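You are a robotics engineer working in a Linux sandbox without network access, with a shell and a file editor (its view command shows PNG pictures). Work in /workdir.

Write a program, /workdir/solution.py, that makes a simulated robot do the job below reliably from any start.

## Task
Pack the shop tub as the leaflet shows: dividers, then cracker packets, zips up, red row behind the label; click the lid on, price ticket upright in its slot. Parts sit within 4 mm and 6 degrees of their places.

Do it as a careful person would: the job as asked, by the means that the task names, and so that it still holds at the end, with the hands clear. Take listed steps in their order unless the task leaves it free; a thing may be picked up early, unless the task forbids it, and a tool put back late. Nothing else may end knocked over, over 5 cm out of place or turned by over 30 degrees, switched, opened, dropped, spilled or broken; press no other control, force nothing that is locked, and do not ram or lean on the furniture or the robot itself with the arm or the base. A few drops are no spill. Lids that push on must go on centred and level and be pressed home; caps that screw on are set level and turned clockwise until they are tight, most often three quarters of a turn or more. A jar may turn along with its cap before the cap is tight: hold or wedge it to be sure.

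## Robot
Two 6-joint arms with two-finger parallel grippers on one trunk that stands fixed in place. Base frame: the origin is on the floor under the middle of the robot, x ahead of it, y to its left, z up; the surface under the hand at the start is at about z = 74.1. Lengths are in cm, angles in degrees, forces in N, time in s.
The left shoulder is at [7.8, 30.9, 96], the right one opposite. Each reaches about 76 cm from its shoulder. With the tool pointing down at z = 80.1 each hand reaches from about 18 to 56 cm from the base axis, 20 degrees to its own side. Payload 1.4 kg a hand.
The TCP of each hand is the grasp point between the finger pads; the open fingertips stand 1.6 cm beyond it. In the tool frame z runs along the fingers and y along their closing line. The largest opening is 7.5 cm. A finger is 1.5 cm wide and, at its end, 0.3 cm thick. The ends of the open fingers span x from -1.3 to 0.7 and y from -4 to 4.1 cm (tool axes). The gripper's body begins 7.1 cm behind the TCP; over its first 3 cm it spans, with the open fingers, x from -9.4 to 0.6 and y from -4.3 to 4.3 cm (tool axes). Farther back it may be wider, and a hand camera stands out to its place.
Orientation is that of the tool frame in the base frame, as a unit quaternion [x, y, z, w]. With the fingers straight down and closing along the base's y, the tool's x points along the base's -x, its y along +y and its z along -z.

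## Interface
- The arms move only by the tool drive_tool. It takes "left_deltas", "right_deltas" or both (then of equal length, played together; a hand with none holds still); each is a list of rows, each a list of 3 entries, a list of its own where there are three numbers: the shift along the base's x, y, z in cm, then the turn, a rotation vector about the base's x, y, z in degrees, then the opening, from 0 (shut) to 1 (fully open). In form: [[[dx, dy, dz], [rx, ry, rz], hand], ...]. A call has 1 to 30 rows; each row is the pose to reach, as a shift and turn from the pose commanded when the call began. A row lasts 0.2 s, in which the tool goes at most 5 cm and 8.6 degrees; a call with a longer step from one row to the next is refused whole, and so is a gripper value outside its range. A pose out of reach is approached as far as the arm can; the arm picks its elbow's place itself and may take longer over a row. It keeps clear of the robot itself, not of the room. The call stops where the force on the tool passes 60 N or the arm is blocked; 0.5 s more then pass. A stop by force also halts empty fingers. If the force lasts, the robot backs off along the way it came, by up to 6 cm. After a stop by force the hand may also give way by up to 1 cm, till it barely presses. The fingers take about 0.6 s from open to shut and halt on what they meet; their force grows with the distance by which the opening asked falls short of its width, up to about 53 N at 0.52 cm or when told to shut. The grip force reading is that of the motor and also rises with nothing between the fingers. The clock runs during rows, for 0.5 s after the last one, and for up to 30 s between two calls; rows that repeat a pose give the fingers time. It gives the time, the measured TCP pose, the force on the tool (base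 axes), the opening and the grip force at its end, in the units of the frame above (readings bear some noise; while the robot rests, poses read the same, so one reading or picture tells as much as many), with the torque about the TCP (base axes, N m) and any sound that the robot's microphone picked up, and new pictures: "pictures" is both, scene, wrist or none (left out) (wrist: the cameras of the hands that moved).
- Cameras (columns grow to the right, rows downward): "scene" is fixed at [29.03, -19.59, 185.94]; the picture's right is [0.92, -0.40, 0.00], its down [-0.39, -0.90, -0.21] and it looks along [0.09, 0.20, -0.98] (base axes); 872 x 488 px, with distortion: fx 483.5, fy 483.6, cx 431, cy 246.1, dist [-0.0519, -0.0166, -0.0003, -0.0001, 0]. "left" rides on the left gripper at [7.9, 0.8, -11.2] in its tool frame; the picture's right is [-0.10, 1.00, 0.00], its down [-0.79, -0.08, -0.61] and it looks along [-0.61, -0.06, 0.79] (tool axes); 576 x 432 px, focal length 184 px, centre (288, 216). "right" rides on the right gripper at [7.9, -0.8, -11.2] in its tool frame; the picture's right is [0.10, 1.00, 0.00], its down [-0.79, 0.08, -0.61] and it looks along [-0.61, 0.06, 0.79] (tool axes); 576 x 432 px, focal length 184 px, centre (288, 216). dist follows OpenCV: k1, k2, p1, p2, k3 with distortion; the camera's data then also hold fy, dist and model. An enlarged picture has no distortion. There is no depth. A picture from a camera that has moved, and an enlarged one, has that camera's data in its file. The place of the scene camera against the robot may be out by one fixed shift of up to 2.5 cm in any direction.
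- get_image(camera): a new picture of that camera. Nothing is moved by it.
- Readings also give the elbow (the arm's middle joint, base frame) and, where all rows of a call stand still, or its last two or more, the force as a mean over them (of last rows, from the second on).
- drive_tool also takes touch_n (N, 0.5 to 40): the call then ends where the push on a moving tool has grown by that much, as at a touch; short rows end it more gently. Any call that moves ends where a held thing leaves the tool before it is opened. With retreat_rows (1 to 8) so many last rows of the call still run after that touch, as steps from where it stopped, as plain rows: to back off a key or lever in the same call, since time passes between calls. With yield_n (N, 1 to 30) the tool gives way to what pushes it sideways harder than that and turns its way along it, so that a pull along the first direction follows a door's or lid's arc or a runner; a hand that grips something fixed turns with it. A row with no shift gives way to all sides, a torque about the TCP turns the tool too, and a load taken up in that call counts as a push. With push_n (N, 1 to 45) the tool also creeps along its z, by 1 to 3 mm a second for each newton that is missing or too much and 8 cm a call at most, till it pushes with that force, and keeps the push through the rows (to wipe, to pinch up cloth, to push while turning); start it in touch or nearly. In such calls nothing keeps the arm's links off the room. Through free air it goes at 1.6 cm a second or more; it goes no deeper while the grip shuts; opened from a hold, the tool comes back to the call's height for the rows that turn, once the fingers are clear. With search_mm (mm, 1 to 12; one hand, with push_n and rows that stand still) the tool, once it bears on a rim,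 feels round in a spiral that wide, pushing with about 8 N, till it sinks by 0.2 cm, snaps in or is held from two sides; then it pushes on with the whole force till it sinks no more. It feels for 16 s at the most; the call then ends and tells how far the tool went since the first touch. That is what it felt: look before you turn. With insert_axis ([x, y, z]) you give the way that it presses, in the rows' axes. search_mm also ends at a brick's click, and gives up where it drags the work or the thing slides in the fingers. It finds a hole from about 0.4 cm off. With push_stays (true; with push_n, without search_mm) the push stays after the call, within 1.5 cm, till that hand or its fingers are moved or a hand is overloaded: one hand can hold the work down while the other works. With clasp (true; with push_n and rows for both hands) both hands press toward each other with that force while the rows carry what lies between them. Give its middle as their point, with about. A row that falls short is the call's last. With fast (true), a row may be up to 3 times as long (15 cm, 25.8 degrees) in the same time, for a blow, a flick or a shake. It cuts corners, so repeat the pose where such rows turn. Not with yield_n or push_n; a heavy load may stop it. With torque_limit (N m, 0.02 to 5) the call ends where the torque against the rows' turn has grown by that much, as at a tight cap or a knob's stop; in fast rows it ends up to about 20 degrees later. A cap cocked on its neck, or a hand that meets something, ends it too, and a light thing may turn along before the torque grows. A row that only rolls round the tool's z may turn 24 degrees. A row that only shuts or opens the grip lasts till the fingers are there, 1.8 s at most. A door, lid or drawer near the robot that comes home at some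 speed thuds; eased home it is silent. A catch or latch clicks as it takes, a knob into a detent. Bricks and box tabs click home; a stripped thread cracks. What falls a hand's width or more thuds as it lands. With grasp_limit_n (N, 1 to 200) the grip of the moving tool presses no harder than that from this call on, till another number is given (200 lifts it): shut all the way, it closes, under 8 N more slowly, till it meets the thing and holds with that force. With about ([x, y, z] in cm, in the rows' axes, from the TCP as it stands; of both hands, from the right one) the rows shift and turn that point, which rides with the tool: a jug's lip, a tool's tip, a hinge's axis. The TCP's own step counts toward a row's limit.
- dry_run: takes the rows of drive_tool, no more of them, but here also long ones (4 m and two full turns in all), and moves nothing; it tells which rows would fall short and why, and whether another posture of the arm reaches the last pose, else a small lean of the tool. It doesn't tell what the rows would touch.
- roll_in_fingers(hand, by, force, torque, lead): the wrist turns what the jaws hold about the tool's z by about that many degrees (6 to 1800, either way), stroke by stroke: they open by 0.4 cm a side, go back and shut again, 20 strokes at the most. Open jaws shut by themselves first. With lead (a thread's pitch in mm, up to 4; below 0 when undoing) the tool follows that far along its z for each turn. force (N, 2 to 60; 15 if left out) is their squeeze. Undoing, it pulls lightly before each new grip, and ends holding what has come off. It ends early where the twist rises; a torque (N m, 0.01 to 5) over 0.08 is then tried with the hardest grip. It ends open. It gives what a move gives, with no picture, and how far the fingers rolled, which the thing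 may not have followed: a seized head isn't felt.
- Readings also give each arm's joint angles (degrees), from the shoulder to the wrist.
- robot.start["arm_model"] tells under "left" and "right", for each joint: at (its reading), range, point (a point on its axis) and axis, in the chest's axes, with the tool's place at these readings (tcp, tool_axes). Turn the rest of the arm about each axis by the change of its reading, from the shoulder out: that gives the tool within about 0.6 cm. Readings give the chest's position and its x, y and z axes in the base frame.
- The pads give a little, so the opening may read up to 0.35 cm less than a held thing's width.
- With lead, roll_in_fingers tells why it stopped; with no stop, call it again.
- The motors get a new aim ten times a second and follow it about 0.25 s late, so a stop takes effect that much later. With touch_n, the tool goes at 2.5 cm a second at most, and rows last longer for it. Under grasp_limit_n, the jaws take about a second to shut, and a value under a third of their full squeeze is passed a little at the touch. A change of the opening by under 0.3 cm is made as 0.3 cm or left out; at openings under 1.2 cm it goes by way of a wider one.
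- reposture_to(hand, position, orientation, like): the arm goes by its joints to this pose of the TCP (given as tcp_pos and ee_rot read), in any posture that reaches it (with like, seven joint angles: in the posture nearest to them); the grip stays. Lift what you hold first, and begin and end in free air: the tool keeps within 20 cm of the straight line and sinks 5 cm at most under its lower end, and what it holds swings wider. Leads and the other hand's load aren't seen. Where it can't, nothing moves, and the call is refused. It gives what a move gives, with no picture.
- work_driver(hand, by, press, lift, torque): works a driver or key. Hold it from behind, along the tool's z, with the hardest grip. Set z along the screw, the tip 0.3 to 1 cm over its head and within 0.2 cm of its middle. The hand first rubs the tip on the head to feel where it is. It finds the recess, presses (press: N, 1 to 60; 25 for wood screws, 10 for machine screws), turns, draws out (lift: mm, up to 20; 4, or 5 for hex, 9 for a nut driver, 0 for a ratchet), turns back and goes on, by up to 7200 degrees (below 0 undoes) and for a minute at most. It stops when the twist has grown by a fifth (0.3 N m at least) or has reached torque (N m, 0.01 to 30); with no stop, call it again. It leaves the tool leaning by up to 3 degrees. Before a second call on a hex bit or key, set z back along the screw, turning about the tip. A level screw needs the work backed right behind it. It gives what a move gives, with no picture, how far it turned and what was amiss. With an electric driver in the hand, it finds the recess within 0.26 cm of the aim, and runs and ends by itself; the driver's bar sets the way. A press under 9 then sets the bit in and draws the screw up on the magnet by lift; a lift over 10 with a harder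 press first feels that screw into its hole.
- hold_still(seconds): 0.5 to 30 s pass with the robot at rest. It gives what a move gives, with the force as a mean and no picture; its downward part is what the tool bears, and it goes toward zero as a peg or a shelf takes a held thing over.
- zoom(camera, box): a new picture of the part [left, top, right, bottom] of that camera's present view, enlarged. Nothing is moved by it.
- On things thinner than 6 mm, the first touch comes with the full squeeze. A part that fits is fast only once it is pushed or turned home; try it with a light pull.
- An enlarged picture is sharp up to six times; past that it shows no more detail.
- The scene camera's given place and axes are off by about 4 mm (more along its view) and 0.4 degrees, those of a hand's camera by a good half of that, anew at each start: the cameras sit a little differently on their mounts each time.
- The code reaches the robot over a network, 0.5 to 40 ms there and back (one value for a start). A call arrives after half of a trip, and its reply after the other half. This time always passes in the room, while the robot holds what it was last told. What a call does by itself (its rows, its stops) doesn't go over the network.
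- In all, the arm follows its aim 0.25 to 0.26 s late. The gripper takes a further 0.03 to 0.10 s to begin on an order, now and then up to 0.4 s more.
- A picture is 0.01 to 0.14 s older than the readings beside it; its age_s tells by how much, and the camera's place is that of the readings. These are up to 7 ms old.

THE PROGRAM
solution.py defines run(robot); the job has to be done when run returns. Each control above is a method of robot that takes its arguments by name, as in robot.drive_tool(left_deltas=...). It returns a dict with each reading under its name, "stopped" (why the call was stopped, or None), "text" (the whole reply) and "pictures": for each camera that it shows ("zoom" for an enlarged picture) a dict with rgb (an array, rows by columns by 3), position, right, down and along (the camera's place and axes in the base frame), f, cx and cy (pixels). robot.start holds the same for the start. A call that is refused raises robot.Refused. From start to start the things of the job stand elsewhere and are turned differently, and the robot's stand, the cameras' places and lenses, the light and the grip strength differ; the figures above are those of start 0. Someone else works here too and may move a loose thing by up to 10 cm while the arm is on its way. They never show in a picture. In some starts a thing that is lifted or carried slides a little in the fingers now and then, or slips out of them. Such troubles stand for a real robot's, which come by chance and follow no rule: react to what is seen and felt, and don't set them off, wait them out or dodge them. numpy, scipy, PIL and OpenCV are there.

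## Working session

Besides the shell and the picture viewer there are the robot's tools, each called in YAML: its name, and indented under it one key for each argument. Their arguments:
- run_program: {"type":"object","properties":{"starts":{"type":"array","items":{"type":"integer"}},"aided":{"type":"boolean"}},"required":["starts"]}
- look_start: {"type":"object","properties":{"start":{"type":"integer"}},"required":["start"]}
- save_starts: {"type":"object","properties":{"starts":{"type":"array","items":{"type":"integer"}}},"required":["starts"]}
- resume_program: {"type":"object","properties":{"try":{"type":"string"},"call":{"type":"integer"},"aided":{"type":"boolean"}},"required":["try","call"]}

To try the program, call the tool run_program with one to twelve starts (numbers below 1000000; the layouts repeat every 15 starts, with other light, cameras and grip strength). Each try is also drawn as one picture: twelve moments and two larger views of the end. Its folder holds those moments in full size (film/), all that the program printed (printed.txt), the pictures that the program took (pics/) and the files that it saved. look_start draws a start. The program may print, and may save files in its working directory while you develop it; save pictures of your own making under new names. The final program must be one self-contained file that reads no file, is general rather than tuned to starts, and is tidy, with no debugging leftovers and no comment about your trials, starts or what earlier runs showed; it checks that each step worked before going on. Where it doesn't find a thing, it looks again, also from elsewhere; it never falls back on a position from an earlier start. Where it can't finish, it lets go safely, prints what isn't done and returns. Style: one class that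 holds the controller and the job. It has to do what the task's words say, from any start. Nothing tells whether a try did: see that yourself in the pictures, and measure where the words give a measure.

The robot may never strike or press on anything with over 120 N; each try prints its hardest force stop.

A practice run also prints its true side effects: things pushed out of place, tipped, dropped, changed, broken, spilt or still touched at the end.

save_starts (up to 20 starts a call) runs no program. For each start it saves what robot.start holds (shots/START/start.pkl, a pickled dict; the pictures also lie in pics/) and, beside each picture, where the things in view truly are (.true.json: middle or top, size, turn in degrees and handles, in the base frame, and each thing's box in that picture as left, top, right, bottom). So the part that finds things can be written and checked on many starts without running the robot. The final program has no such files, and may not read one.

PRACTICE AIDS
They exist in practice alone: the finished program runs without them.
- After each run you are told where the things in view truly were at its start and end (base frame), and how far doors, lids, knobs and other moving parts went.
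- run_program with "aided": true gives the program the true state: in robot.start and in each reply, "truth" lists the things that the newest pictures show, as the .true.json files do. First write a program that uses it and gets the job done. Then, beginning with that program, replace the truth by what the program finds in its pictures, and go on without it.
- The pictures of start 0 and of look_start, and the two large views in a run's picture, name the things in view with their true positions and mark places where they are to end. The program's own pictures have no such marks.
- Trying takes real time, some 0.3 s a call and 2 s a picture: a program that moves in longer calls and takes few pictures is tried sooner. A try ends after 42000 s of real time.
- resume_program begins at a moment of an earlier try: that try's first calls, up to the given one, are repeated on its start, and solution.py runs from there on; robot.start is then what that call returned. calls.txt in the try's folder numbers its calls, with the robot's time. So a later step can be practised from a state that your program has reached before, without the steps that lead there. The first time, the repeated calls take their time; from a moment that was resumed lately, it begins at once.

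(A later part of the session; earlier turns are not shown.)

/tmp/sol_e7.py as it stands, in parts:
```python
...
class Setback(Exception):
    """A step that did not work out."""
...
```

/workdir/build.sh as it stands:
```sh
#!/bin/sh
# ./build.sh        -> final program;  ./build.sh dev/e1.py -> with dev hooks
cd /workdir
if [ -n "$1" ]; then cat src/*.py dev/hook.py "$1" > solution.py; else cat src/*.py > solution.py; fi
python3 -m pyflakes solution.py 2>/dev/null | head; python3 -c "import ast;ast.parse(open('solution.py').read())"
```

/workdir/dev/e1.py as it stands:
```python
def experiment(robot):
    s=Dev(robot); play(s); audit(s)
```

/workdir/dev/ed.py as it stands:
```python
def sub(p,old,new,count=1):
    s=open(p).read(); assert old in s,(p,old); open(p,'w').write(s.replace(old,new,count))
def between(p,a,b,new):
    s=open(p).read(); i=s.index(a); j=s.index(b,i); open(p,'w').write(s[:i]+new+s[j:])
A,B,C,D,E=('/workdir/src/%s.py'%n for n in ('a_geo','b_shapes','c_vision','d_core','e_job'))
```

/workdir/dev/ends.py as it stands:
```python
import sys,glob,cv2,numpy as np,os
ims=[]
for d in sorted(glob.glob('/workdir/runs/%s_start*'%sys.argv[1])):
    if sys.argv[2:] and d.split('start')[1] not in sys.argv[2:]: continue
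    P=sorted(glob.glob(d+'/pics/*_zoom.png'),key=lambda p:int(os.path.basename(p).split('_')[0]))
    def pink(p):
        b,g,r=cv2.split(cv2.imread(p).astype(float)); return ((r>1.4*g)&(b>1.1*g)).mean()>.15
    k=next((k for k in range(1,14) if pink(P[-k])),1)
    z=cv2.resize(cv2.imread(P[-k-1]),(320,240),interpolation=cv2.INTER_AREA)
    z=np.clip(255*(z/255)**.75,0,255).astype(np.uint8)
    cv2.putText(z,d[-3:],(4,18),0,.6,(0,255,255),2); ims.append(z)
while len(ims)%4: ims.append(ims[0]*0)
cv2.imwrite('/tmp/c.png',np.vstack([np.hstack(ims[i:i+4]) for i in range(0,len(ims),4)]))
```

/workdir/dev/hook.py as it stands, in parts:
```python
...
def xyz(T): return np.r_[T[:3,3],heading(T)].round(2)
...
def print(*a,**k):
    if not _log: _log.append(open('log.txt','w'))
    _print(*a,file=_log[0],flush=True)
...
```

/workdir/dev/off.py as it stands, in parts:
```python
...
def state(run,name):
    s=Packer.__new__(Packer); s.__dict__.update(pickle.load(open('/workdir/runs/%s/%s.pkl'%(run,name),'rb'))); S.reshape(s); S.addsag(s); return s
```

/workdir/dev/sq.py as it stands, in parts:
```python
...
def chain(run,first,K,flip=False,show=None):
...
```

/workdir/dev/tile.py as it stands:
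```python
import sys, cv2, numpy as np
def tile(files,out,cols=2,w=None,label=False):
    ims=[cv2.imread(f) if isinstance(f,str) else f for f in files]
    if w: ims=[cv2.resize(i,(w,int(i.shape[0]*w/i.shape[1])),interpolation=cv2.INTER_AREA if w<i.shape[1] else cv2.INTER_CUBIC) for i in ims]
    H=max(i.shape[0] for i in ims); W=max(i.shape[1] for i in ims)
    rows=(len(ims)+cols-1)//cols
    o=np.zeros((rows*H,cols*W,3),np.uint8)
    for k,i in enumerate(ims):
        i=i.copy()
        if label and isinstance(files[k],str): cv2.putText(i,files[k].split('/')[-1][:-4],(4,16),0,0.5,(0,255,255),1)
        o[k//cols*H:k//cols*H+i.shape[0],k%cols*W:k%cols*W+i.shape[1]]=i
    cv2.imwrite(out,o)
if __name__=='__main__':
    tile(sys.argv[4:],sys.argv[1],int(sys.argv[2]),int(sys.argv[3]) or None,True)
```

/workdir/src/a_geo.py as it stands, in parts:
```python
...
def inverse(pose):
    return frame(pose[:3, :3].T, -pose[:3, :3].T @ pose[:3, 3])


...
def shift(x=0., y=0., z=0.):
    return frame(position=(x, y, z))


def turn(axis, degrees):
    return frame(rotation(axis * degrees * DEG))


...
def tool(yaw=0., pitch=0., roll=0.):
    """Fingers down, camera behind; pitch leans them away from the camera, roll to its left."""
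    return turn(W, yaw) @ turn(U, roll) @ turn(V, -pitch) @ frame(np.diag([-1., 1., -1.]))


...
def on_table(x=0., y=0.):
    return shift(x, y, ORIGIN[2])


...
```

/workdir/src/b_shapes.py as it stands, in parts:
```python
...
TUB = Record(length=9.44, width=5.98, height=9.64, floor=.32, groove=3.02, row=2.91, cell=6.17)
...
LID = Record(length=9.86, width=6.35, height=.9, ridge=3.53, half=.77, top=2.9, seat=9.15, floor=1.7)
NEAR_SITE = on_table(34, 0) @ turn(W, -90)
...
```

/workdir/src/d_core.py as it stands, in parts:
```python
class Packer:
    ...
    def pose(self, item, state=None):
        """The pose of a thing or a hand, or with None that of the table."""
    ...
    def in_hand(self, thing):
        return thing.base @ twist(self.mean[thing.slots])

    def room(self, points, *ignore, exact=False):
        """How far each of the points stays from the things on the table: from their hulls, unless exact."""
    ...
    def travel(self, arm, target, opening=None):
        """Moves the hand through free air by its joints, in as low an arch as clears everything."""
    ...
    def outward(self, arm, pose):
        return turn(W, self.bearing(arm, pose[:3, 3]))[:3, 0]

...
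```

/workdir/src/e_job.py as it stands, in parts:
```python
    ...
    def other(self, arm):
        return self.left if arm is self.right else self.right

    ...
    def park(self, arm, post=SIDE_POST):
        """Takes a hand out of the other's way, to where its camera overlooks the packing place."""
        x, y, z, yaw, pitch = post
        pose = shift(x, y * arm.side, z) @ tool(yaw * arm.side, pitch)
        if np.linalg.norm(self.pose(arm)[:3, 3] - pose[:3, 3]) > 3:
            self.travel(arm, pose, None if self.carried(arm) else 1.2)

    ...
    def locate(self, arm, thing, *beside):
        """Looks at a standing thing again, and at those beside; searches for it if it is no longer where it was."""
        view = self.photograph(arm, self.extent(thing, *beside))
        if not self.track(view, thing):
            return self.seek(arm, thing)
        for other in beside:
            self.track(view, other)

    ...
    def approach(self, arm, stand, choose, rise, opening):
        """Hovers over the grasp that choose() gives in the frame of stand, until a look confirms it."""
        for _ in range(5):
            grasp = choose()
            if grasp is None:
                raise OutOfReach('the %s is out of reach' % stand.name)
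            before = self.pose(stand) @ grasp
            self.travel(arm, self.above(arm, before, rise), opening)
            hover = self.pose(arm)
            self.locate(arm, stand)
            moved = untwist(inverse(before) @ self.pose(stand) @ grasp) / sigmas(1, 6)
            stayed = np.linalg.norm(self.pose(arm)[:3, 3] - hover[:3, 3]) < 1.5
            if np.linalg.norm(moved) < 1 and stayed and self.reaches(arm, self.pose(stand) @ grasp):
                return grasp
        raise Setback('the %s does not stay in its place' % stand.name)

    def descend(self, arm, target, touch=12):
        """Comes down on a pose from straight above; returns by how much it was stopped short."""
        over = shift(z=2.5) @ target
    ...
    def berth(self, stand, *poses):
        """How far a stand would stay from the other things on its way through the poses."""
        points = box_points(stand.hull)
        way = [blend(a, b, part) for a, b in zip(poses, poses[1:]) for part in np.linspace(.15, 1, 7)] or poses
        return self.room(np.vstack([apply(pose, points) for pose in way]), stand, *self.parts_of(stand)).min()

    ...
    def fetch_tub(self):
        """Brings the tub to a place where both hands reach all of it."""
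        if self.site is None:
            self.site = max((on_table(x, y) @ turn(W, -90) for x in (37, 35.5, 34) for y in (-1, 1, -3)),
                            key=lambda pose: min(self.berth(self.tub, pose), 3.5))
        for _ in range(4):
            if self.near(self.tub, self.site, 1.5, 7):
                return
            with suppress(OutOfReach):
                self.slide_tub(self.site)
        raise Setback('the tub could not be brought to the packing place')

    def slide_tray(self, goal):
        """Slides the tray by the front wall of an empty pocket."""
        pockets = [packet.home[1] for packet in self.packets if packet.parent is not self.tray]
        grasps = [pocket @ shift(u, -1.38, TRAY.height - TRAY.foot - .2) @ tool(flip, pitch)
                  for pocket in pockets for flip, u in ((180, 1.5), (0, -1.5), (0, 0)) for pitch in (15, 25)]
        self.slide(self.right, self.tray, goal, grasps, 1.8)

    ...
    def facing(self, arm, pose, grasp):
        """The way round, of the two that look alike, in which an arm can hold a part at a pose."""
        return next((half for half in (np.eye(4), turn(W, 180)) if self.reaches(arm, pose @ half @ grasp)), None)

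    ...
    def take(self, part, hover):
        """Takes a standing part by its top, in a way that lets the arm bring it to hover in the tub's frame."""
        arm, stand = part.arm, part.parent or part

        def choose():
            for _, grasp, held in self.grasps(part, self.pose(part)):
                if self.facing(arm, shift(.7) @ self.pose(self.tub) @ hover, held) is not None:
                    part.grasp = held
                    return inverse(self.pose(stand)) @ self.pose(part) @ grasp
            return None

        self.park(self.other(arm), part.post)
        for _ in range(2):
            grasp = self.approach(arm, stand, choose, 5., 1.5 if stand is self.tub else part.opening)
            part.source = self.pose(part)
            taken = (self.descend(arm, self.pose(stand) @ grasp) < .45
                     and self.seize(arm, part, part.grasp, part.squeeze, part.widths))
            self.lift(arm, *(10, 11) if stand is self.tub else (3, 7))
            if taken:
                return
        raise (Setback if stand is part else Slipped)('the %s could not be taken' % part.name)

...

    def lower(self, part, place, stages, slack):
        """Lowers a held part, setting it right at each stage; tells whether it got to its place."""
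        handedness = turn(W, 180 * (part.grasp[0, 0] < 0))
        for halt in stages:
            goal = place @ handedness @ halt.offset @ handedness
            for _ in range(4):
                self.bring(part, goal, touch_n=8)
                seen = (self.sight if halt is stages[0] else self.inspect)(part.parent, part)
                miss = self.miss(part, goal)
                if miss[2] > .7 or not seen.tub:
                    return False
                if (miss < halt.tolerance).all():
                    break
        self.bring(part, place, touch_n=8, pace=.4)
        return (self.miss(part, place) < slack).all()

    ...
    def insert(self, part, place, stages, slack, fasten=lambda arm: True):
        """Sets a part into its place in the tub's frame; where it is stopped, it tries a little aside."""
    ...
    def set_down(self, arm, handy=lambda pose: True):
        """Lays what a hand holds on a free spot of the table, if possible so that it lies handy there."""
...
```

View /workdir/runs/155_start225/film.png

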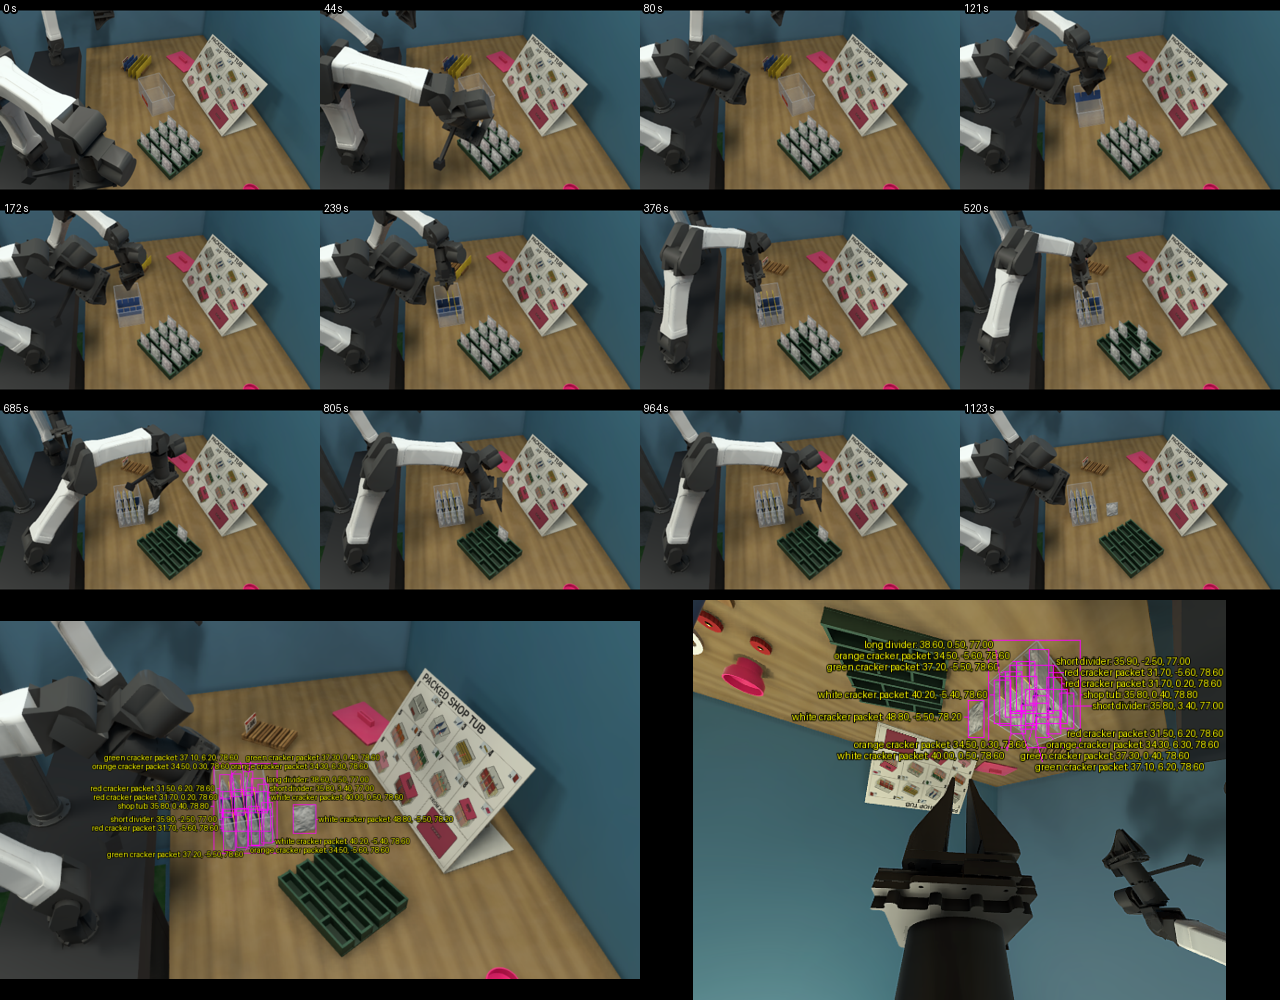

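```bash
cd /workdir && cat dev/off.py; tail -n 60 runs/155_start219/calls.txt | awk '{printf "%s:%s:%s ",$1,$2,substr($4,1,3)}'; echo; cat > dev/t.py <<'E'
import sys; sys.path.insert(0,'dev')
from off import *
s=state('153_start60','s03'); arm=s.right; part=s.packets[0]
place=shift(z=TUB.floor)@shift(-TUB.cell,1.5*TUB.row); hover=shift(z=.5+TUB.height+.5)@place
top=shift(z=part.hull[2,1]+part.bite)
print('scale',s.mean[s.scale[0]])
for pitch in (25,15,10,5,0,-8,-15,-25):
  for roll in (0,-6,6):
    g=top@tool(0,pitch,roll); out=[]
    for y in (0,-3,-6,-9):
        out.append(max([x for x in np.arange(20,50,.5) if s.facing(arm,on_table(x,y)@turn(W,-90)@hover,g) is not None],default=0))
    print(pitch,roll,np.array(out))
E
python3 dev/t.py
```

```text
"""offline helpers: import solution (dev build) and load saved views"""
import sys,gzip,pickle,numpy as np,cv2,os
sys.path.insert(0,'/workdir'); sys.path.insert(0,'/workdir/dev')
import types
S=types.ModuleType('S')
import glob
src=''.join(open(f).read() for f in sorted(glob.glob('/workdir/src/*.py')))+open('/workdir/dev/hook.py').read()
exec(compile(src,'solution','exec'),S.__dict__)
S.print=print
globals().update({k:v for k,v in S.__dict__.items() if not k.startswith('__') and k!='print'})
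from tile import tile
def load(run,n):
    st,name,f,c=pickle.load(gzip.open('/workdir/runs/%s/v%03d.pkl'%(run,n)))
    s=Packer.__new__(Packer); s.__dict__.update(st)
    S.reshape(s); S.addsag(s)
    rgb=cv2.imread('/workdir/runs/%s/v%03d.png'%(run,n))[:,:,::-1].astype(np.float32).copy()
    return s,Record(arm=getattr(s,name),rgb=rgb,focal=f,centre=c,covers=[])
def canvas(v,g=.75): return np.clip(255*(v.rgb[:,:,::-1]/255)**g,0,255).astype(np.uint8).copy()
def state(run,name):
    s=Packer.__new__(Packer); s.__dict__.update(pickle.load(open('/workdir/runs/%s/%s.pkl'%(run,name),'rb'))); S.reshape(s); S.addsag(s); return s
1564:3039.0:dri 1565:3039.0:zoo 1566:3040.5:dri 1567:3040.5:zoo 1568:3044.0:dri 1569:3044.8:dri 1570:3044.8:zoo 1571:3046.3:dri 1572:3046.3:zoo 1573:3048.4:dri 1574:3049.1:dri 1575:3049.1:zoo 1576:3051.8:dri 1577:3051.8:zoo 1578:3057.4:dri 1579:3058.1:dri 1580:3058.1:zoo 1581:3060.9:dri 1582:3060.9:zoo 1583:3095.0:dri 1584:3096.6:dri 1585:3097.0:dry 1586:3101.2:dri 1587:3103.3:dri 1588:3103.3:zoo 1589:3107.3:dri 1590:3107.3:zoo 1591:3109.3:dri 1592:3109.4:zoo 1593:3111.4:dri 1594:3113.3:dri 1595:3114.2:dri 1596:3116.3:dri 1597:3120.5:dri 1598:3122.6:dri 1599:3126.8:dri 1600:3129.5:dri 1601:3133.7:dri 1602:3135.2:dri 1603:3135.2:zoo 1604:3135.9:zoo 1605:3136.6:zoo 1606:3137.3:zoo 1607:3138.4:zoo 1608:3139.1:zoo 1609:3139.8:zoo 1610:3140.5:zoo 1611:3141.2:zoo 1612:3144.0:dri 1613:3148.4:dri 1614:3150.3:dri 1615:3154.3:dri 1616:3158.3:dri 1617:3159.2:dri 1618:3160.8:dri 1619:3161.9:dri 1620:3163.8:dri 1621:3165.6:dri 1622:3169.8:dri 1623:3170.7:dri 
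scale -0.03964552682395035
25 0 [39.5 41.5 43.5 45. ]
25 -6 [42.  44.  46.  47.5]
25 6 [37.  39.  41.  42.5]
15 0 [35.  37.5 40.  42. ]
15 -6 [37.5 40.5 43.  45. ]
15 6 [32.5 35.  37.5 39. ]
10 0 [32.5 35.5 38.5 40.5]
10 -6 [35.5 38.5 41.  43.5]
10 6 [29.5 32.5 35.  37. ]
5 0 [29.5 33.  36.  38.5]
5 -6 [32.5 36.  39.  42. ]
5 6 [26.  29.5 32.  34.5]
0 0 [25.  29.5 33.  36. ]
0 -6 [29.5 33.5 37.  40. ]
0 6 [21.  25.5 29.  32. ]
-8 0 [ 0.  21.  26.5 31. ]
-8 -6 [ 0.  26.5 31.5 35.5]
-8 6 [ 0.   0.  21.5 26. ]
-15 0 [ 0.   0.   0.  47.5]
-15 -6 [ 0.  0. 23. 45.]
-15 6 [ 0.   0.   0.  49.5]
-25 0 [ 0.   0.   0.  49.5]
-25 -6 [ 0.   0.   0.  47.5]
-25 6 [ 0.   0.  49.5 49.5]
```

```bash
cd /workdir && cp -r src src_bak18 && python3 - <<'E'
import sys; sys.path.insert(0,'dev')
from ed import *
sub(E,'''    def slide_tray(self, goal):
''','''    def bring_tub(self, arm, hover, grasp):
        """Slides the tub toward a hand until that can hold a part at hover with ease; tells whether there is room."""
        for back, aside in sorted(product((0, 1.5, 3), range(0, 13, 2)), key=np.linalg.norm):
            site = shift(-back, aside * arm.side) @ NEAR_SITE
            if (self.facing(arm, shift(*3.2 * self.outward(arm, site)) @ site @ hover, grasp) is not None
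                    and self.berth(self.tub, site) > 1):
                self.site = site
                self.fetch_tub()
                return True
        return False

    def slide_tray(self, goal):
''')
between(E,'''        for _ in range(4):
            self.park(self.other(arm), part.post)
            before, grasp''','''    def lower(''','''        for _ in range(5):
            self.park(self.other(arm), part.post)
            before, grasp = self.pose(tub), inverse(self.in_hand(part))
            half = self.facing(arm, before @ hover, grasp)
            if half is not None:
                self.travel(arm, before @ hover @ half @ grasp)
                self.locate(self.other(arm), tub, part)
                if np.linalg.norm((self.pose(tub) - before)[:2, 3]) < 1.5:
                    return half
                self.fetch_tub()
            elif not self.bring_tub(arm, hover, grasp):
                self.set_down(arm)
                break
        raise Setback('the %s could not be brought over the tub' % part.name)

''')
sub(E,'''        self.park(self.other(arm), part.post)
        for _ in range(2):
            grasp = self.approach(arm, stand, choose''','''        farthest = shift(z=part.hull[2, 1] + part.bite) @ tool(0, 25)
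        if self.facing(arm, shift(1.) @ self.pose(self.tub) @ hover, farthest) is None:
            self.bring_tub(arm, hover, farthest)
        self.park(self.other(arm), part.post)
        for _ in range(2):
            grasp = self.approach(arm, stand, choose''')
E
cat > dev/t.py <<'E'
import sys; sys.path.insert(0,'dev')
from off import *
s=state('153_start60','s03')
def lim(arm,part,hover,name,pitches=(25,20,15,10)):
    top=shift(z=part.hull[2,1]+part.bite)
    for pitch in pitches:
        g=top@tool(0,pitch)
        print(name,pitch,np.array([max([x for x in np.arange(20,50,.5) if s.facing(arm,on_table(x,y)@turn(W,-90)@hover,g) is not None],default=0) for y in (3,1,-1,-3,-6,-9,-12)]))
for sc in (-.04,.04):
  s.mean[s.scale[0]]=sc; print('scale',sc)
  lim(s.right,s.packets[0],shift(z=.5+TUB.height+.5+TUB.floor)@shift(-TUB.cell,1.5*TUB.row),'white',(25,))
  lim(s.left,s.lid,shift(z=LID.seat+3),'lid',(25,15))
  lim(s.left,s.ticket,shift(z=LID.seat+LID.top+1.7),'ticket',(25,15,7))
  lim(s.left,s.shorts[0],shift(TUB.groove,0,TUB.floor+TUB.height+1)@turn(W,90),'short',(25,15))
  lim(s.left,s.longs[0],shift(0,TUB.row,TUB.floor+TUB.height+1),'long',(25,15))
E
python3 dev/t.py; awk '$4=="dry_run"{printf "%s ",int($2)}' runs/155_start219/calls.txt | tr ' ' '\n' | uniq | tr '\n' ' '
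```

```text
scale -0.04
white 25 [37.  38.5 40.  41.5 43.5 45.  46. ]
lid 25 [49.5 49.5 49.  47.5 45.5 43.5 40.5]
lid 15 [48.5 47.  45.5 44.  41.5 38.5 35. ]
ticket 25 [49.5 48.5 47.5 46.  44.  41.5 39. ]
ticket 15 [47.  45.5 44.  42.5 40.  37.  33. ]
ticket 7 [44.  42.5 41.  39.  36.  32.  27.5]
short 25 [49.5 49.5 48.  46.  43.  38.5 33.5]
short 15 [46.5 45.  43.5 41.5 38.  33.5 28.5]
long 25 [47.5 46.5 45.5 44.5 42.5 40.  37. ]
long 15 [45.  44.  42.5 41.  38.5 35.5 31.5]
scale 0.04
white 25 [35.5 37.  39.  40.5 42.  44.  45. ]
lid 25 [49.5 49.  48.  47.  44.5 42.  39.5]
lid 15 [47.5 46.5 45.  43.5 41.  37.5 34. ]
ticket 25 [48.5 47.5 46.5 45.  43.  40.5 37.5]
ticket 15 [46.  45.  43.5 42.  39.  35.5 31.5]
ticket 7 [43.  41.5 40.  38.  34.5 30.5 25. ]
short 25 [49.5 48.5 47.  45.  41.5 37.  31. ]
short 15 [46.  44.5 42.5 40.5 36.5 32.  26. ]
long 25 [47.  46.  44.5 43.5 41.5 39.  36. ]
long 15 [44.5 43.  41.5 40.  37.5 34.5 30.5]
582 612 744 894 1030 1051 1052 1182 1183 1205 1206 1207 1341 1364 1365 1499 1500 1522 1523 1524 1657 1658 2277 2299 2300 2301 2431 2570 2592 2593 2594 2721 2752 2753 2754 2755 2756 2887 3097 
```

View /workdir/runs/155_start219/film.png

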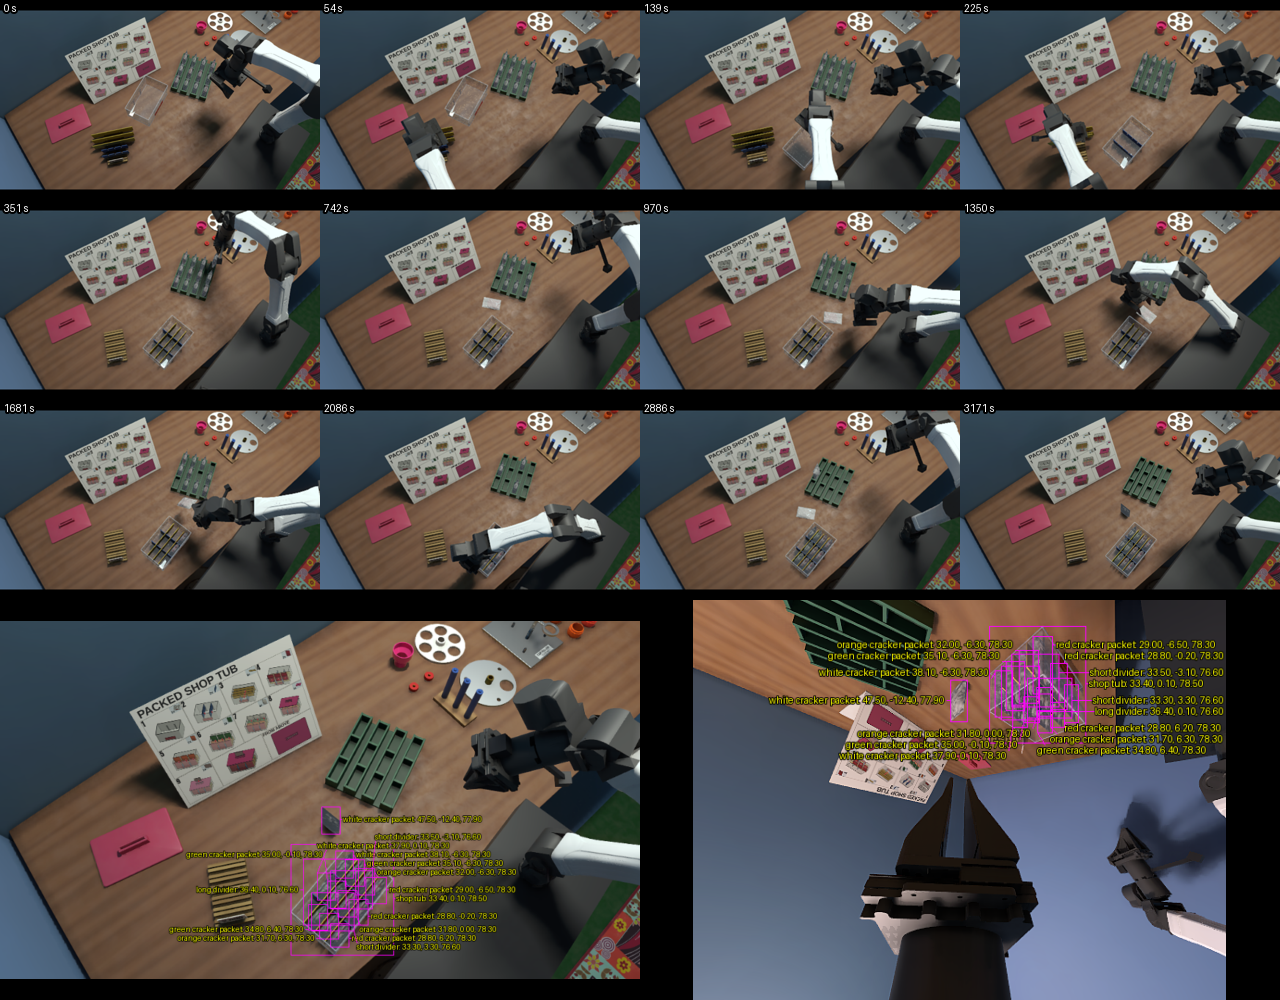

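```bash
cd /workdir && python3 dev/ends.py 155 >/dev/null 2>&1; cp /tmp/c.png /tmp/ends155.png; ./build.sh dev/e1.py; awk 'length>120' src/*.py | wc -l; rm -rf runs/153_start6[1578] runs/153_start5* runs/154_*; for r in 216 217 220 221 226 227; do rm -rf runs/155_start$r/pics; done; du -sh .
```

```text
0
4.9G	.
```

run_program:
  starts: [219,225,215,223]
  aided: true

```text
start 219: the program ran to its end; ended at 1570 s after 881 calls; force stops 0; side effects: none; picture: runs/156_start219/film.png
truly, at the start (base frame, cm): shop tub middle [57.0, -10.2, 78.5], turned -76.0 degrees; red cracker packet middle [47.0, -38.2, 78.5], turned -68.0 degrees; red cracker packet middle [53.6, -28.0, 78.5], turned -68.0 degrees; red cracker packet middle [45.0, -46.7, 78.5], turned -68.0 degrees; orange cracker packet middle [39.7, -33.5, 78.5], turned -68.0 degrees; orange cracker packet middle [58.9, -41.1, 78.5], turned -68.0 degrees; orange cracker packet middle [51.6, -36.4, 78.5], turned -68.0 degrees; green cracker packet middle [49.0, -29.8, 78.5], turned -68.0 degrees; green cracker packet middle [42.4, -40.1, 78.5], turned -68.0 degrees; green cracker packet middle [54.2, -43.0, 78.5], turned -68.0 degrees; white cracker packet middle [56.2, -34.5, 78.5], turned -68.0 degrees; white cracker packet middle [44.3, -31.7, 78.5], turned -68.0 degrees; white cracker packet middle [49.6, -44.8, 78.5], turned -68.0 degrees; short divider middle [50.4, 17.6, 76.8], turned -126.0 degrees; short divider middle [52.5, 16.1, 76.8], turned -126.0 degrees; long divider middle [54.6, 14.6, 76.8], turned -126.0 degrees
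truly, at the end (base frame, cm): shop tub middle [36.9, -1.3, 78.5], turned -95.0 degrees; red cracker packet middle [32.4, -1.1, 78.3], turned 85.0 degrees; red cracker packet middle [33.0, 5.5, 78.3], turned -95.0 degrees; red cracker packet middle [31.9, -7.2, 78.3], turned 85.0 degrees; orange cracker packet middle [34.8, -7.6, 78.3], turned 85.0 degrees; orange cracker packet middle [36.1, 4.9, 78.3], turned -95.0 degrees; green cracker packet middle [37.8, -8.0, 78.3], turned 85.0 degrees; green cracker packet middle [39.1, 4.7, 78.3], turned 84.0 degrees; white cracker packet middle [42.1, 4.4, 78.3], turned 85.0 degrees; white cracker packet middle [40.8, -8.1, 78.3], turned -95.0 degrees; short divider middle [36.7, -4.5, 76.6], turned -5.0 degrees; short divider middle [37.3, 1.8, 76.6], turned -5.0 degrees; long divider middle [40.0, -1.6, 76.6], turned -95.0 degrees; long divider middle [37.0, -1.4, 76.6], turned 85.0 degrees; long divider middle [34.0, -1.1, 76.6], turned 85.0 degrees; price ticket middle [36.9, -1.4, 87.1], turned -95.0 degrees
SLIP at step 12 orange packet t 548.8 [47.49 -7.98 87.67 32.62]
SLIP at step 12 orange packet t 849.7 [ 45.98 -14.6   95.28  97.87]
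SLIP at step 12 orange packet t 1004.8 [46.32  3.2  75.03 30.27]
done t 1570 pics 326
AUDIT pac11 0.30 y1 t0; div5 0.14 y0 t0; tic1 0.14 y0 t0;
real 2180 s

start 225: the program ran to its end; ended at 1078 s after 665 calls; force stops 0; side effects: none; picture: runs/156_start225/film.png
truly, at the start (base frame, cm): shop tub middle [52.2, 3.5, 78.8], turned -78.0 degrees; red cracker packet middle [49.8, -26.6, 78.8], turned -62.0 degrees; red cracker packet middle [55.0, -16.4, 78.8], turned -62.0 degrees; red cracker packet middle [48.8, -34.6, 78.8], turned -62.0 degrees; orange cracker packet middle [42.7, -22.9, 78.8], turned -62.0 degrees; orange cracker packet middle [61.1, -28.1, 78.8], turned -62.0 degrees; orange cracker packet middle [53.9, -24.4, 78.8], turned -62.0 degrees; green cracker packet middle [50.9, -18.6, 78.8], turned -62.0 degrees; green cracker packet middle [45.7, -28.7, 78.8], turned -62.0 degrees; green cracker packet middle [57.0, -30.3, 78.8], turned -62.0 degrees; white cracker packet middle [58.0, -22.3, 78.8], turned -62.0 degrees; white cracker packet middle [46.8, -20.8, 78.8], turned -62.0 degrees; white cracker packet middle [52.9, -32.4, 78.8], turned -62.0 degrees; short divider middle [42.7, 33.9, 77.2], turned -127.0 degrees; short divider middle [44.6, 32.5, 77.2], turned -127.0 degrees; long divider middle [46.5, 31.0, 77.2], turned -127.0 degrees
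truly, at the end (base frame, cm): shop tub middle [34.8, -1.4, 78.8], turned -88.0 degrees; red cracker packet middle [30.6, -1.7, 78.6], turned -89.0 degrees; red cracker packet middle [30.5, 4.3, 78.6], turned -89.0 degrees; red cracker packet middle [30.8, -7.5, 78.6], turned 92.0 degrees; orange cracker packet middle [33.7, -7.5, 78.6], turned -89.0 degrees; orange cracker packet middle [33.2, 4.3, 78.6], turned 91.0 degrees; green cracker packet middle [36.3, -7.2, 78.6], turned -89.0 degrees; green cracker packet middle [35.9, 4.4, 78.6], turned 91.0 degrees; white cracker packet middle [38.8, 4.5, 78.6], turned 91.0 degrees; white cracker packet middle [39.2, -7.2, 78.6], turned -88.0 degrees; short divider middle [34.9, -4.4, 77.0], turned -178.0 degrees; short divider middle [34.8, 1.5, 77.0], turned -178.0 degrees; long divider middle [37.6, -1.4, 77.0], turned 91.0 degrees; long divider middle [34.8, -1.4, 77.0], turned 91.0 degrees; long divider middle [32.0, -1.5, 77.0], turned 92.0 degrees; price ticket middle [34.8, -1.5, 86.8], turned -89.0 degrees
SETBACK step 18 Setback("a place is out of the right arm's reach")
SLIP at step 21 ticket t 859.8 [ 40.63  16.95  87.07 158.97]
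done t 1078 pics 276
AUDIT pac12 0.21 y1 t0; div5 0.11 y1 t0; tic1 0.15 y1 t0;
real 1481 s

start 215: the program ran to its end; ended at 1940 s after 934 calls; force stops 0; side effects: none; picture: runs/156_start215/film.png
truly, at the start (base frame, cm): shop tub middle [56.7, -12.3, 79.4], turned -128.0 degrees; red cracker packet middle [40.5, -39.0, 79.4], turned -72.0 degrees; red cracker packet middle [47.8, -29.2, 79.4], turned -72.0 degrees; red cracker packet middle [37.9, -47.2, 79.4], turned -72.0 degrees; orange cracker packet middle [33.6, -33.8, 79.4], turned -72.0 degrees; orange cracker packet middle [52.2, -42.7, 79.4], turned -72.0 degrees; orange cracker packet middle [45.3, -37.5, 79.4], turned -72.0 degrees; green cracker packet middle [43.1, -30.7, 79.4], turned -72.0 degrees; green cracker packet middle [35.8, -40.5, 79.4], turned -72.0 degrees; green cracker packet middle [47.4, -44.2, 79.4], turned -72.0 degrees; white cracker packet middle [50.0, -35.9, 79.4], turned -72.0 degrees; white cracker packet middle [38.4, -32.2, 79.4], turned -72.0 degrees; white cracker packet middle [42.7, -45.7, 79.4], turned -72.0 degrees; short divider middle [46.0, 25.1, 77.7], turned -128.0 degrees; short divider middle [48.1, 23.5, 77.7], turned -128.0 degrees; long divider middle [50.1, 21.9, 77.7], turned -128.0 degrees
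truly, at the end (base frame, cm): shop tub middle [37.6, -0.6, 79.4], turned -90.0 degrees; red cracker packet middle [33.2, -0.7, 79.2], turned 91.0 degrees; red cracker packet middle [33.1, 5.9, 79.2], turned 90.0 degrees; red cracker packet middle [33.1, -7.2, 79.2], turned 91.0 degrees; orange cracker packet middle [36.3, -7.1, 79.2], turned -89.0 degrees; orange cracker packet middle [36.1, 5.6, 79.2], turned 90.0 degrees; orange cracker packet middle [36.2, -0.8, 79.2], turned -89.0 degrees; green cracker packet middle [43.2, -31.2, 79.4], turned -73.0 degrees; green cracker packet middle [32.4, 25.9, 75.4], turned 151.0 degrees; green cracker packet middle [47.4, -44.2, 79.4], turned -72.0 degrees; white cracker packet middle [50.0, -35.9, 79.4], turned -72.0 degrees; white cracker packet middle [38.3, -32.3, 79.4], turned -72.0 degrees; white cracker packet middle [42.7, -45.7, 79.4], turned -72.0 degrees; short divider middle [37.6, -3.8, 77.5], turned -179.0 degrees; short divider middle [37.6, 2.6, 77.5], turned -180.0 degrees; long divider middle [40.6, -0.6, 77.5], turned 90.0 degrees
SLIP at step 9 red packet t 426.1 [ 46.59 -29.34  80.4  -72.48]
SLIP at step 13 green packet t 747.8 [ 38.66 -25.8   87.88   7.69]
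SLIP at step 13 green packet t 920.3 [ 44.27 -18.05  74.82  89.91]
SLIP at step 13 green packet t 1081.6 [ 44.83 -17.95  75.02  89.8 ]
SLIP at step 13 green packet t 1243.8 [ 30.69  21.82  75.34 149.82]
SETBACK step 13 Setback('the left arm was stopped on its way')
SETBACK step 13 Setback('the left arm was stopped on its way')
SLIP at step 13 green packet t 1654.4 [ 30.14  20.9   75.03 -29.62]
SLIP at step 13 green packet t 1812.3 [ 30.21  20.93  74.98 150.21]
SETBACK step 13 Setback('the left arm was stopped on its way')
GAVE UP at 13 green packet
done t 1939 pics 311
AUDIT pac12 37.45 y29 t90; div3 0.08 y1 t0;
real 2624 s

start 223: the program ran to its end; ended at 829 s after 556 calls; force stops 0; side effects: none; picture: runs/156_start223/film.png
truly, at the start (base frame, cm): shop tub middle [51.0, 13.4, 78.6], turned -70.0 degrees; red cracker packet middle [52.2, -12.2, 78.6], turned -95.0 degrees; red cracker packet middle [62.2, -6.4, 78.6], turned -95.0 degrees; red cracker packet middle [46.8, -18.4, 78.6], turned -95.0 degrees; orange cracker packet middle [48.1, -5.1, 78.6], turned -95.0 degrees; orange cracker packet middle [60.9, -19.7, 78.6], turned -95.0 degrees; orange cracker packet middle [56.9, -12.6, 78.6], turned -95.0 degrees; green cracker packet middle [57.5, -5.9, 78.6], turned -95.0 degrees; green cracker packet middle [47.5, -11.7, 78.6], turned -95.0 degrees; green cracker packet middle [56.2, -19.3, 78.6], turned -95.0 degrees; white cracker packet middle [61.6, -13.1, 78.6], turned -95.0 degrees; white cracker packet middle [52.8, -5.5, 78.6], turned -95.0 degrees; white cracker packet middle [51.5, -18.8, 78.6], turned -95.0 degrees; short divider middle [39.7, 33.7, 77.0], turned -65.0 degrees; short divider middle [41.9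, 34.7, 77.0], turned -65.0 degrees; long divider middle [44.1, 35.8, 77.0], turned -65.0 degrees
truly, at the end (base frame, cm): shop tub middle [37.7, 0.4, 78.6], turned -90.0 degrees; red cracker packet middle [33.4, 0.2, 78.4], turned -90.0 degrees; red cracker packet middle [33.4, 6.3, 78.4], turned -90.0 degrees; red cracker packet middle [33.4, -5.7, 78.4], turned -90.0 degrees; orange cracker packet middle [36.3, -5.8, 78.4], turned -90.0 degrees; orange cracker packet middle [36.3, 6.1, 78.4], turned -90.0 degrees; green cracker packet middle [39.1, -5.7, 78.4], turned -90.0 degrees; green cracker packet middle [39.1, 6.1, 78.4], turned -90.0 degrees; white cracker packet middle [41.9, 6.2, 78.4], turned -90.0 degrees; white cracker packet middle [41.8, -5.9, 78.4], turned -90.0 degrees; short divider middle [37.7, -2.7, 76.8], turned 0.0 degrees; short divider middle [37.7, 3.4, 76.8], turned 0.0 degrees; long divider middle [40.5, 0.3, 76.8], turned -90.0 degrees; long divider middle [37.6, 0.3, 76.8], turned -90.0 degrees; long divider middle [34.8, 0.3, 76.8], turned -90.0 degrees; price ticket middle [37.7, 0.4, 86.7], turned -90.0 degrees
done t 829 pics 240
AUDIT pac12 0.34 y0 t0; div5 0.16 y0 t1; tic1 0.13 y0 t0;
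real 1183 s
```

```bash
cd /workdir; ./build.sh; cp solution.py final_157.py; for r in 215 219; do echo "== $r"; grep -E "^(#|SLIP|SETB|SAVED [hs][ul])" runs/156_start$r/log.txt | grep -vE "made out.*v [0-9]+ .*XX" | sed 's/array//g; s/out of reach, approached as far as the arm can//' | cut -c1-160 | uniq; done
```

```text
== 215
SLIP at step 9 red packet t 426.1 [ 46.59 -29.34  80.4  -72.48]
SAVED slip248 t 426.1 call 248
# made out red packet v 118 [ 46.7 -29.7  78.9] yaw -74 tilt 2 M 1.72 flip 1.72 next 0.00 32s
# made out red packet v 126 [ 46.7 -29.7  78.8] yaw -73 tilt 2 M 1.67 flip 1.67 next 0.00 30s
SAVED hunted293 t 564.1 call 293
# safest risk 0.0 ('right', 'cost 0.00 op 2.0', ([0. , 0. , 9.5]), 'z', ([ 0.04, -0.24, -0.97])) 0s
SLIP at step 13 green packet t 747.8 [ 38.66 -25.8   87.88   7.69]
SAVED slip410 t 747.8 call 410
# made out green packet v 181 [ 40.8 -19.2  75.1] yaw 30 tilt 90 M 1.69 flip 1.69 next 0.00 35s
# made out green packet v 189 [ 40.8 -19.2  75.1] yaw 30 tilt 90 M 1.63 flip 1.63 next 0.00 31s
SAVED hunted456 t 883.2 call 456
# safest risk 0.0 ('right', 'cost 2.20 op 6.4', ([0. , 0.9, 3.6]), 'z', ([-0., -0., -1.])) 1s
SLIP at step 13 green packet t 920.3 [ 44.27 -18.05  74.82  89.91]
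SAVED slip480 t 920.3 call 480
# made out green packet v 200 [ 48.6 -18.1  75. ] yaw -89 tilt 89 M 1.68 flip 1.68 next 0.00 34s
# made out green packet v 208 [ 48.6 -18.1  75. ] yaw 91 tilt 89 M 1.77 flip 1.77 next 0.00 31s
SAVED hunted526 t 1050.0 call 526
# safest risk 0.0 ('right', 'cost 2.45 op 6.4', ([0. , 0.9, 3.1]), 'z', ([ 0.26,  0.  , -0.97])) 0s
SLIP at step 13 green packet t 1081.6 [ 44.83 -17.95  75.02  89.8 ]
SAVED slip544 t 1081.6 call 544
# made out green packet v 219 [ 49.1 -18.   74.9] yaw 91 tilt 88 M 1.68 flip 1.68 next 0.00 32s
# made out green packet v 227 [ 49. -18.  75.] yaw 91 tilt 89 M 1.72 flip 1.72 next 0.00 28s
SAVED hunted590 t 1211.5 call 590
# safest risk 0.0 ('right', 'cost 2.70 op 6.4', ([0. , 0.7, 2.8]), 'z', ([ 0.5 ,  0.01, -0.87])) 1s
SLIP at step 13 green packet t 1243.8 [ 30.69  21.82  75.34 149.82]
SAVED slip611 t 1243.8 call 611
# made out green packet v 237 [33.1 25.1 75. ] yaw 150 tilt 89 M 1.65 flip 1.65 next 0.00 27s
# made out green packet v 245 [32.9 25.1 75.2] yaw 149 tilt 92 M 1.86 flip 1.86 next 0.00 30s
SAVED hunted656 t 1373.9 call 656
# safest risk 0.5 ('left', 'cost 0.90 op 2.0', ([0., 1., 9.]), 'z', ([-0.19, -0.81, -0.55])) 0s
#TEXT the left forearm leant on something, up to 37 N | stops so far: 1
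SETBACK step 13 Setback('the left arm was stopped on its way')
#TEXT stops so far: 1
# made out green packet v 252 [33.  25.1 75.1] yaw 150 tilt 88 M 1.76 flip 1.76 next 0.00 27s
#TEXT stops so far: 1
# made out green packet v 260 [33.  25.1 75.2] yaw 150 tilt 90 M 1.91 flip 1.91 next 0.00 31s
#TEXT stops so far: 1
SAVED hunted700 t 1495.9 call 700
# safest risk 0.5 ('left', 'cost 0.90 op 2.0', ([0., 1., 9.]), 'z', ([-0.18, -0.81, -0.55])) 0s
#TEXT the left forearm leant on something, up to 24 N | stops so far: 2
SETBACK step 13 Setback('the left arm was stopped on its way')
#TEXT stops so far: 2
# made out green packet v 267 [32.9 25.1 75.2] yaw 149 tilt 89 M 1.74 flip 1.74 next 0.00 28s
#TEXT stops so far: 2
# made out green packet v 275 [32.9 24.9 75.2] yaw 149 tilt 88 M 1.75 flip 1.75 next 0.00 31s
#TEXT stops so far: 2
SAVED hunted744 t 1617.7 call 744
# safest risk 0.0 ('left', 'cost 2.20 op 6.4', ([ 0. , -0.9,  3.6]), 'z', ([-0., -0., -1.])) 2s
#TEXT stops so far: 2
SLIP at step 13 green packet t 1654.4 [ 30.14  20.9   75.03 -29.62]
SAVED slip775 t 1654.4 call 775
#TEXT stops so far: 2
# made out green packet v 285 [32.  24.5 75.3] yaw -29 tilt 90 M 1.80 flip 1.80 next 0.00 26s
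#TEXT stops so far: 2
# made out green packet v 293 [32.  24.5 75.3] yaw -29 tilt 90 M 1.92 flip 1.92 next 0.00 29s
#TEXT stops so far: 2
SAVED hunted818 t 1772.7 call 818
# safest risk 0.0 ('left', 'cost 2.20 op 6.4', ([0. , 0.9, 3.6]), 'z', ([-0., -0., -1.])) 3s
#TEXT stops so far: 2
SLIP at step 13 green packet t 1812.3 [ 30.21  20.93  74.98 150.21]
SAVED slip884 t 1812.3 call 884
#TEXT stops so far: 2
# made out green packet v 303 [32.2 24.7 75.2] yaw 150 tilt 88 M 1.79 flip 1.79 next 0.00 26s
#TEXT stops so far: 2
# made out green packet v 311 [32.2 24.8 75.3] yaw 150 tilt 91 M 1.91 flip 1.91 next 0.00 29s
#TEXT stops so far: 2
SAVED hunted929 t 1937.6 call 929
# safest risk 0.5 ('left', 'cost 0.90 op 2.0', ([0., 1., 9.]), 'z', ([-0.17, -0.82, -0.55])) 0s
#TEXT the left forearm leant on something, up to 56 N | stops so far: 3
SETBACK step 13 Setback('the left arm was stopped on its way')
== 219
SLIP at step 12 orange packet t 548.8 [47.49 -7.98 87.67 32.62]
SAVED slip331 t 548.8 call 331
# made out orange packet v 148 [ 45.5 -10.6  77.4] yaw -88 tilt 25 M 0.85 flip 0.85 next 0.00 32s
# made out orange packet v 156 [ 45.  -10.6  78.1] yaw 92 tilt 27 M 1.09 flip 1.09 next 0.00 28s
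SAVED hunted376 t 674.5 call 376
# safest risk 37.7 ('right', 'cost 0.80 op 2.0', ([0. , 0. , 9.5]), 'z', ([ 0.11,  0.27, -0.96])) 6s
# make_room True
# made out orange packet v 167 [ 43.5 -10.4  75.2] yaw 90 tilt 91 M 1.70 flip 1.70 next 0.00 34s
# made out orange packet v 175 [ 43.4 -10.4  75. ] yaw 90 tilt 91 M 1.82 flip 1.82 next 0.00 31s
SAVED hunted443 t 829.6 call 443
# safest risk 0.0 ('right', 'cost 2.20 op 6.4', ([ 0. , -0.9,  3.6]), 'z', ([-0., -0., -1.])) 1s
SLIP at step 12 orange packet t 849.7 [ 45.98 -14.6   95.28  97.87]
SAVED slip460 t 849.7 call 460
# made out orange packet v 186 [ 44.8 -11.1  75.1] yaw 76 tilt 91 M 1.62 flip 1.62 next 0.00 35s
# made out orange packet v 194 [ 44.8 -11.2  75.1] yaw -104 tilt 90 M 1.89 flip 1.89 next 0.00 30s
SAVED hunted504 t 969.1 call 504
# safest risk 0.0 ('right', 'cost 2.20 op 6.4', ([0. , 0.9, 3.6]), 'z', ([-0., -0., -1.])) 1s
SLIP at step 12 orange packet t 1004.8 [46.32  3.2  75.03 30.27]
SAVED slip544 t 1004.8 call 544
# made out orange packet v 203 [48.1 -0.6 75.3] yaw 29 tilt 91 M 1.40 flip 1.40 next 0.00 28s
# made out orange packet v 211 [48.2 -0.8 75.3] yaw 31 tilt 89 M 1.89 flip 1.89 next 0.00 27s
SAVED hunted584 t 1124.1 call 584
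# safest risk 0.5 ('right', 'cost 1.07 op 2.0', ([0., 1., 9.]), 'z', ([-0.02,  0.85, -0.52])) 0s
```

```bash
cd /workdir && grep -B2 -A1 "leant" runs/156_start215/log.txt | cut -c1-260; cat > dev/t.py <<'E'
import sys; sys.path.insert(0,'dev')
from off import *
s=state('156_start215','fail'); a=s.left
print(a.joints, s.pose(a).round(2)); print(a.chain.points, a.chain.axes if hasattr(a.chain,'axes') else a.chain.__dict__.keys(), a.limits)
for t in (s.tub,s.rack,s.tray,s.lid): print(t.name,xyz(s.pose(t)))
E
python3 dev/t.py; grep -n "def forward" -A 22 src/a_geo.py; ls runs/156_start215/film | tail -4
```

```text
   miss [28.83  7.88  0.58 80.92 46.31 45.79] own [0. 0. 0. 0. 0. 0.]
# safest risk 0.5 ('left', 'cost 0.90 op 2.0', array([0., 1., 9.]), 'z', array([-0.19, -0.81, -0.55])) 0s
#TEXT the left forearm leant on something, up to 37 N | stops so far: 1
t1375.6 l [ 31.12  44.66 101.12] err [-5.4  12.32 16.01 38.09 -3.57 41.12] w 2.02 g 0.1 F [ 0.2  0.2 -0.2]  stopped in row 5 (left hand): the arm was blocked; the commanded pose is no 
--
   miss [28.8   7.69  0.58 80.72 46.75 46.21] own [0. 0. 0. 0. 0. 0.]
# safest risk 0.5 ('left', 'cost 0.90 op 2.0', array([0., 1., 9.]), 'z', array([-0.18, -0.81, -0.55])) 0s
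#TEXT the left forearm leant on something, up to 24 N | stops so far: 2
t1497.6 l [ 30.66  45.16 101.97] err [-5.91 12.81 16.85 41.57 -7.19 42.17] w 2.02 g 0.0 F [-0.6 -1.  -0.2]  stopped in row 5 (left hand): the arm was blocked; the commanded pose is no 
--
   miss [28.42  8.49  0.57 80.45 47.36 46.77] own [0. 0. 0. 0. 0. 0.]
# safest risk 0.5 ('left', 'cost 0.90 op 2.0', array([0., 1., 9.]), 'z', array([-0.17, -0.82, -0.55])) 0s
#TEXT the left forearm leant on something, up to 56 N | stops so far: 3
t1939.4 l [ 30.94  43.91 100.76] err [-4.61 11.86 15.66 38.62 -5.73 36.61] w 2.02 g 0.1 F [-1.5 -1.4 -0.2]  stopped in row 6 (left hand): the arm was blocked (forearm on something out 
[-39.1   3.1  92.4  73.9  68.9 -32.4] [[ -0.93  -0.05   0.36  30.94]
 [ -0.11   0.98  -0.16  43.91]
 [ -0.35  -0.19  -0.92 100.76]
 [  0.     0.     0.     1.  ]]
[[  6.01  29.99  91.92]
 [  7.96  30.42  96.01]
 [ 10.83  31.06 122.25]
 [ 35.44  36.56 122.51]
 [ 39.29  37.41 115.11]
 [ 35.43  36.59 111.58]] [[ 0.    0.   -1.  ]
 [-0.22  0.98  0.  ]
 [-0.22  0.98  0.  ]
 [-0.22  0.98  0.  ]
 [ 0.98  0.22 -0.  ]
 [ 0.   -0.01  1.  ]] [[-145.  170.]
 [ -85.  115.]
 [  30.  172.]
 [ -85.   85.]
 [   5.  175.]
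 [-115.  115.]]
tub [ 37.03  -1.19  74.01 -90.13]
rack [  49.47   20.39   73.99 -127.76]
tray [ 41.72 -37.61  73.99 -72.7 ]
lid [ 70.03  18.57  74.   -85.5 ]
112:def forward(chain, joints, jacobian=False):
113-    pose, axes, points = np.eye(4), [], []
114-    for axis, point, angle in zip(chain.axes, chain.points, (joints - chain.zero) * DEG):
115-        axes.append(pose[:3, :3] @ axis)
116-        points.append(pose[:3, :3] @ point + pose[:3, 3])
117-        about = rotation(axis * angle)
118-        pose = pose @ frame(about, point - about @ point)
119-    pose = pose @ chain.tool
120-    if not jacobian:
121-        return pose
122-    return pose, np.vstack([np.cross(axes, pose[:3, 3] - points).T, np.transpose(axes)])
123-
124-
125-def stretch(joints):
126-    """How far the wrist is out beyond its usual reach, from 0 to about 1."""
127-    return max(np.sin(np.cumsum(joints[1:3]) * DEG).mean() - .78, 0) / .16
128-
129-
130-def solve_joints(chain, target, joints, limits):
131-    """The joints nearest to the target pose, and the miss in cm."""
132-    weight = np.array([1, 1, 1, 20, 20, 20.])
133-    for _ in range(40):
134-        pose, jacobian = forward(chain, joints, True)
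08_1104s.png
09_1381s.png
10_1729s.png
11_1940s.png
```

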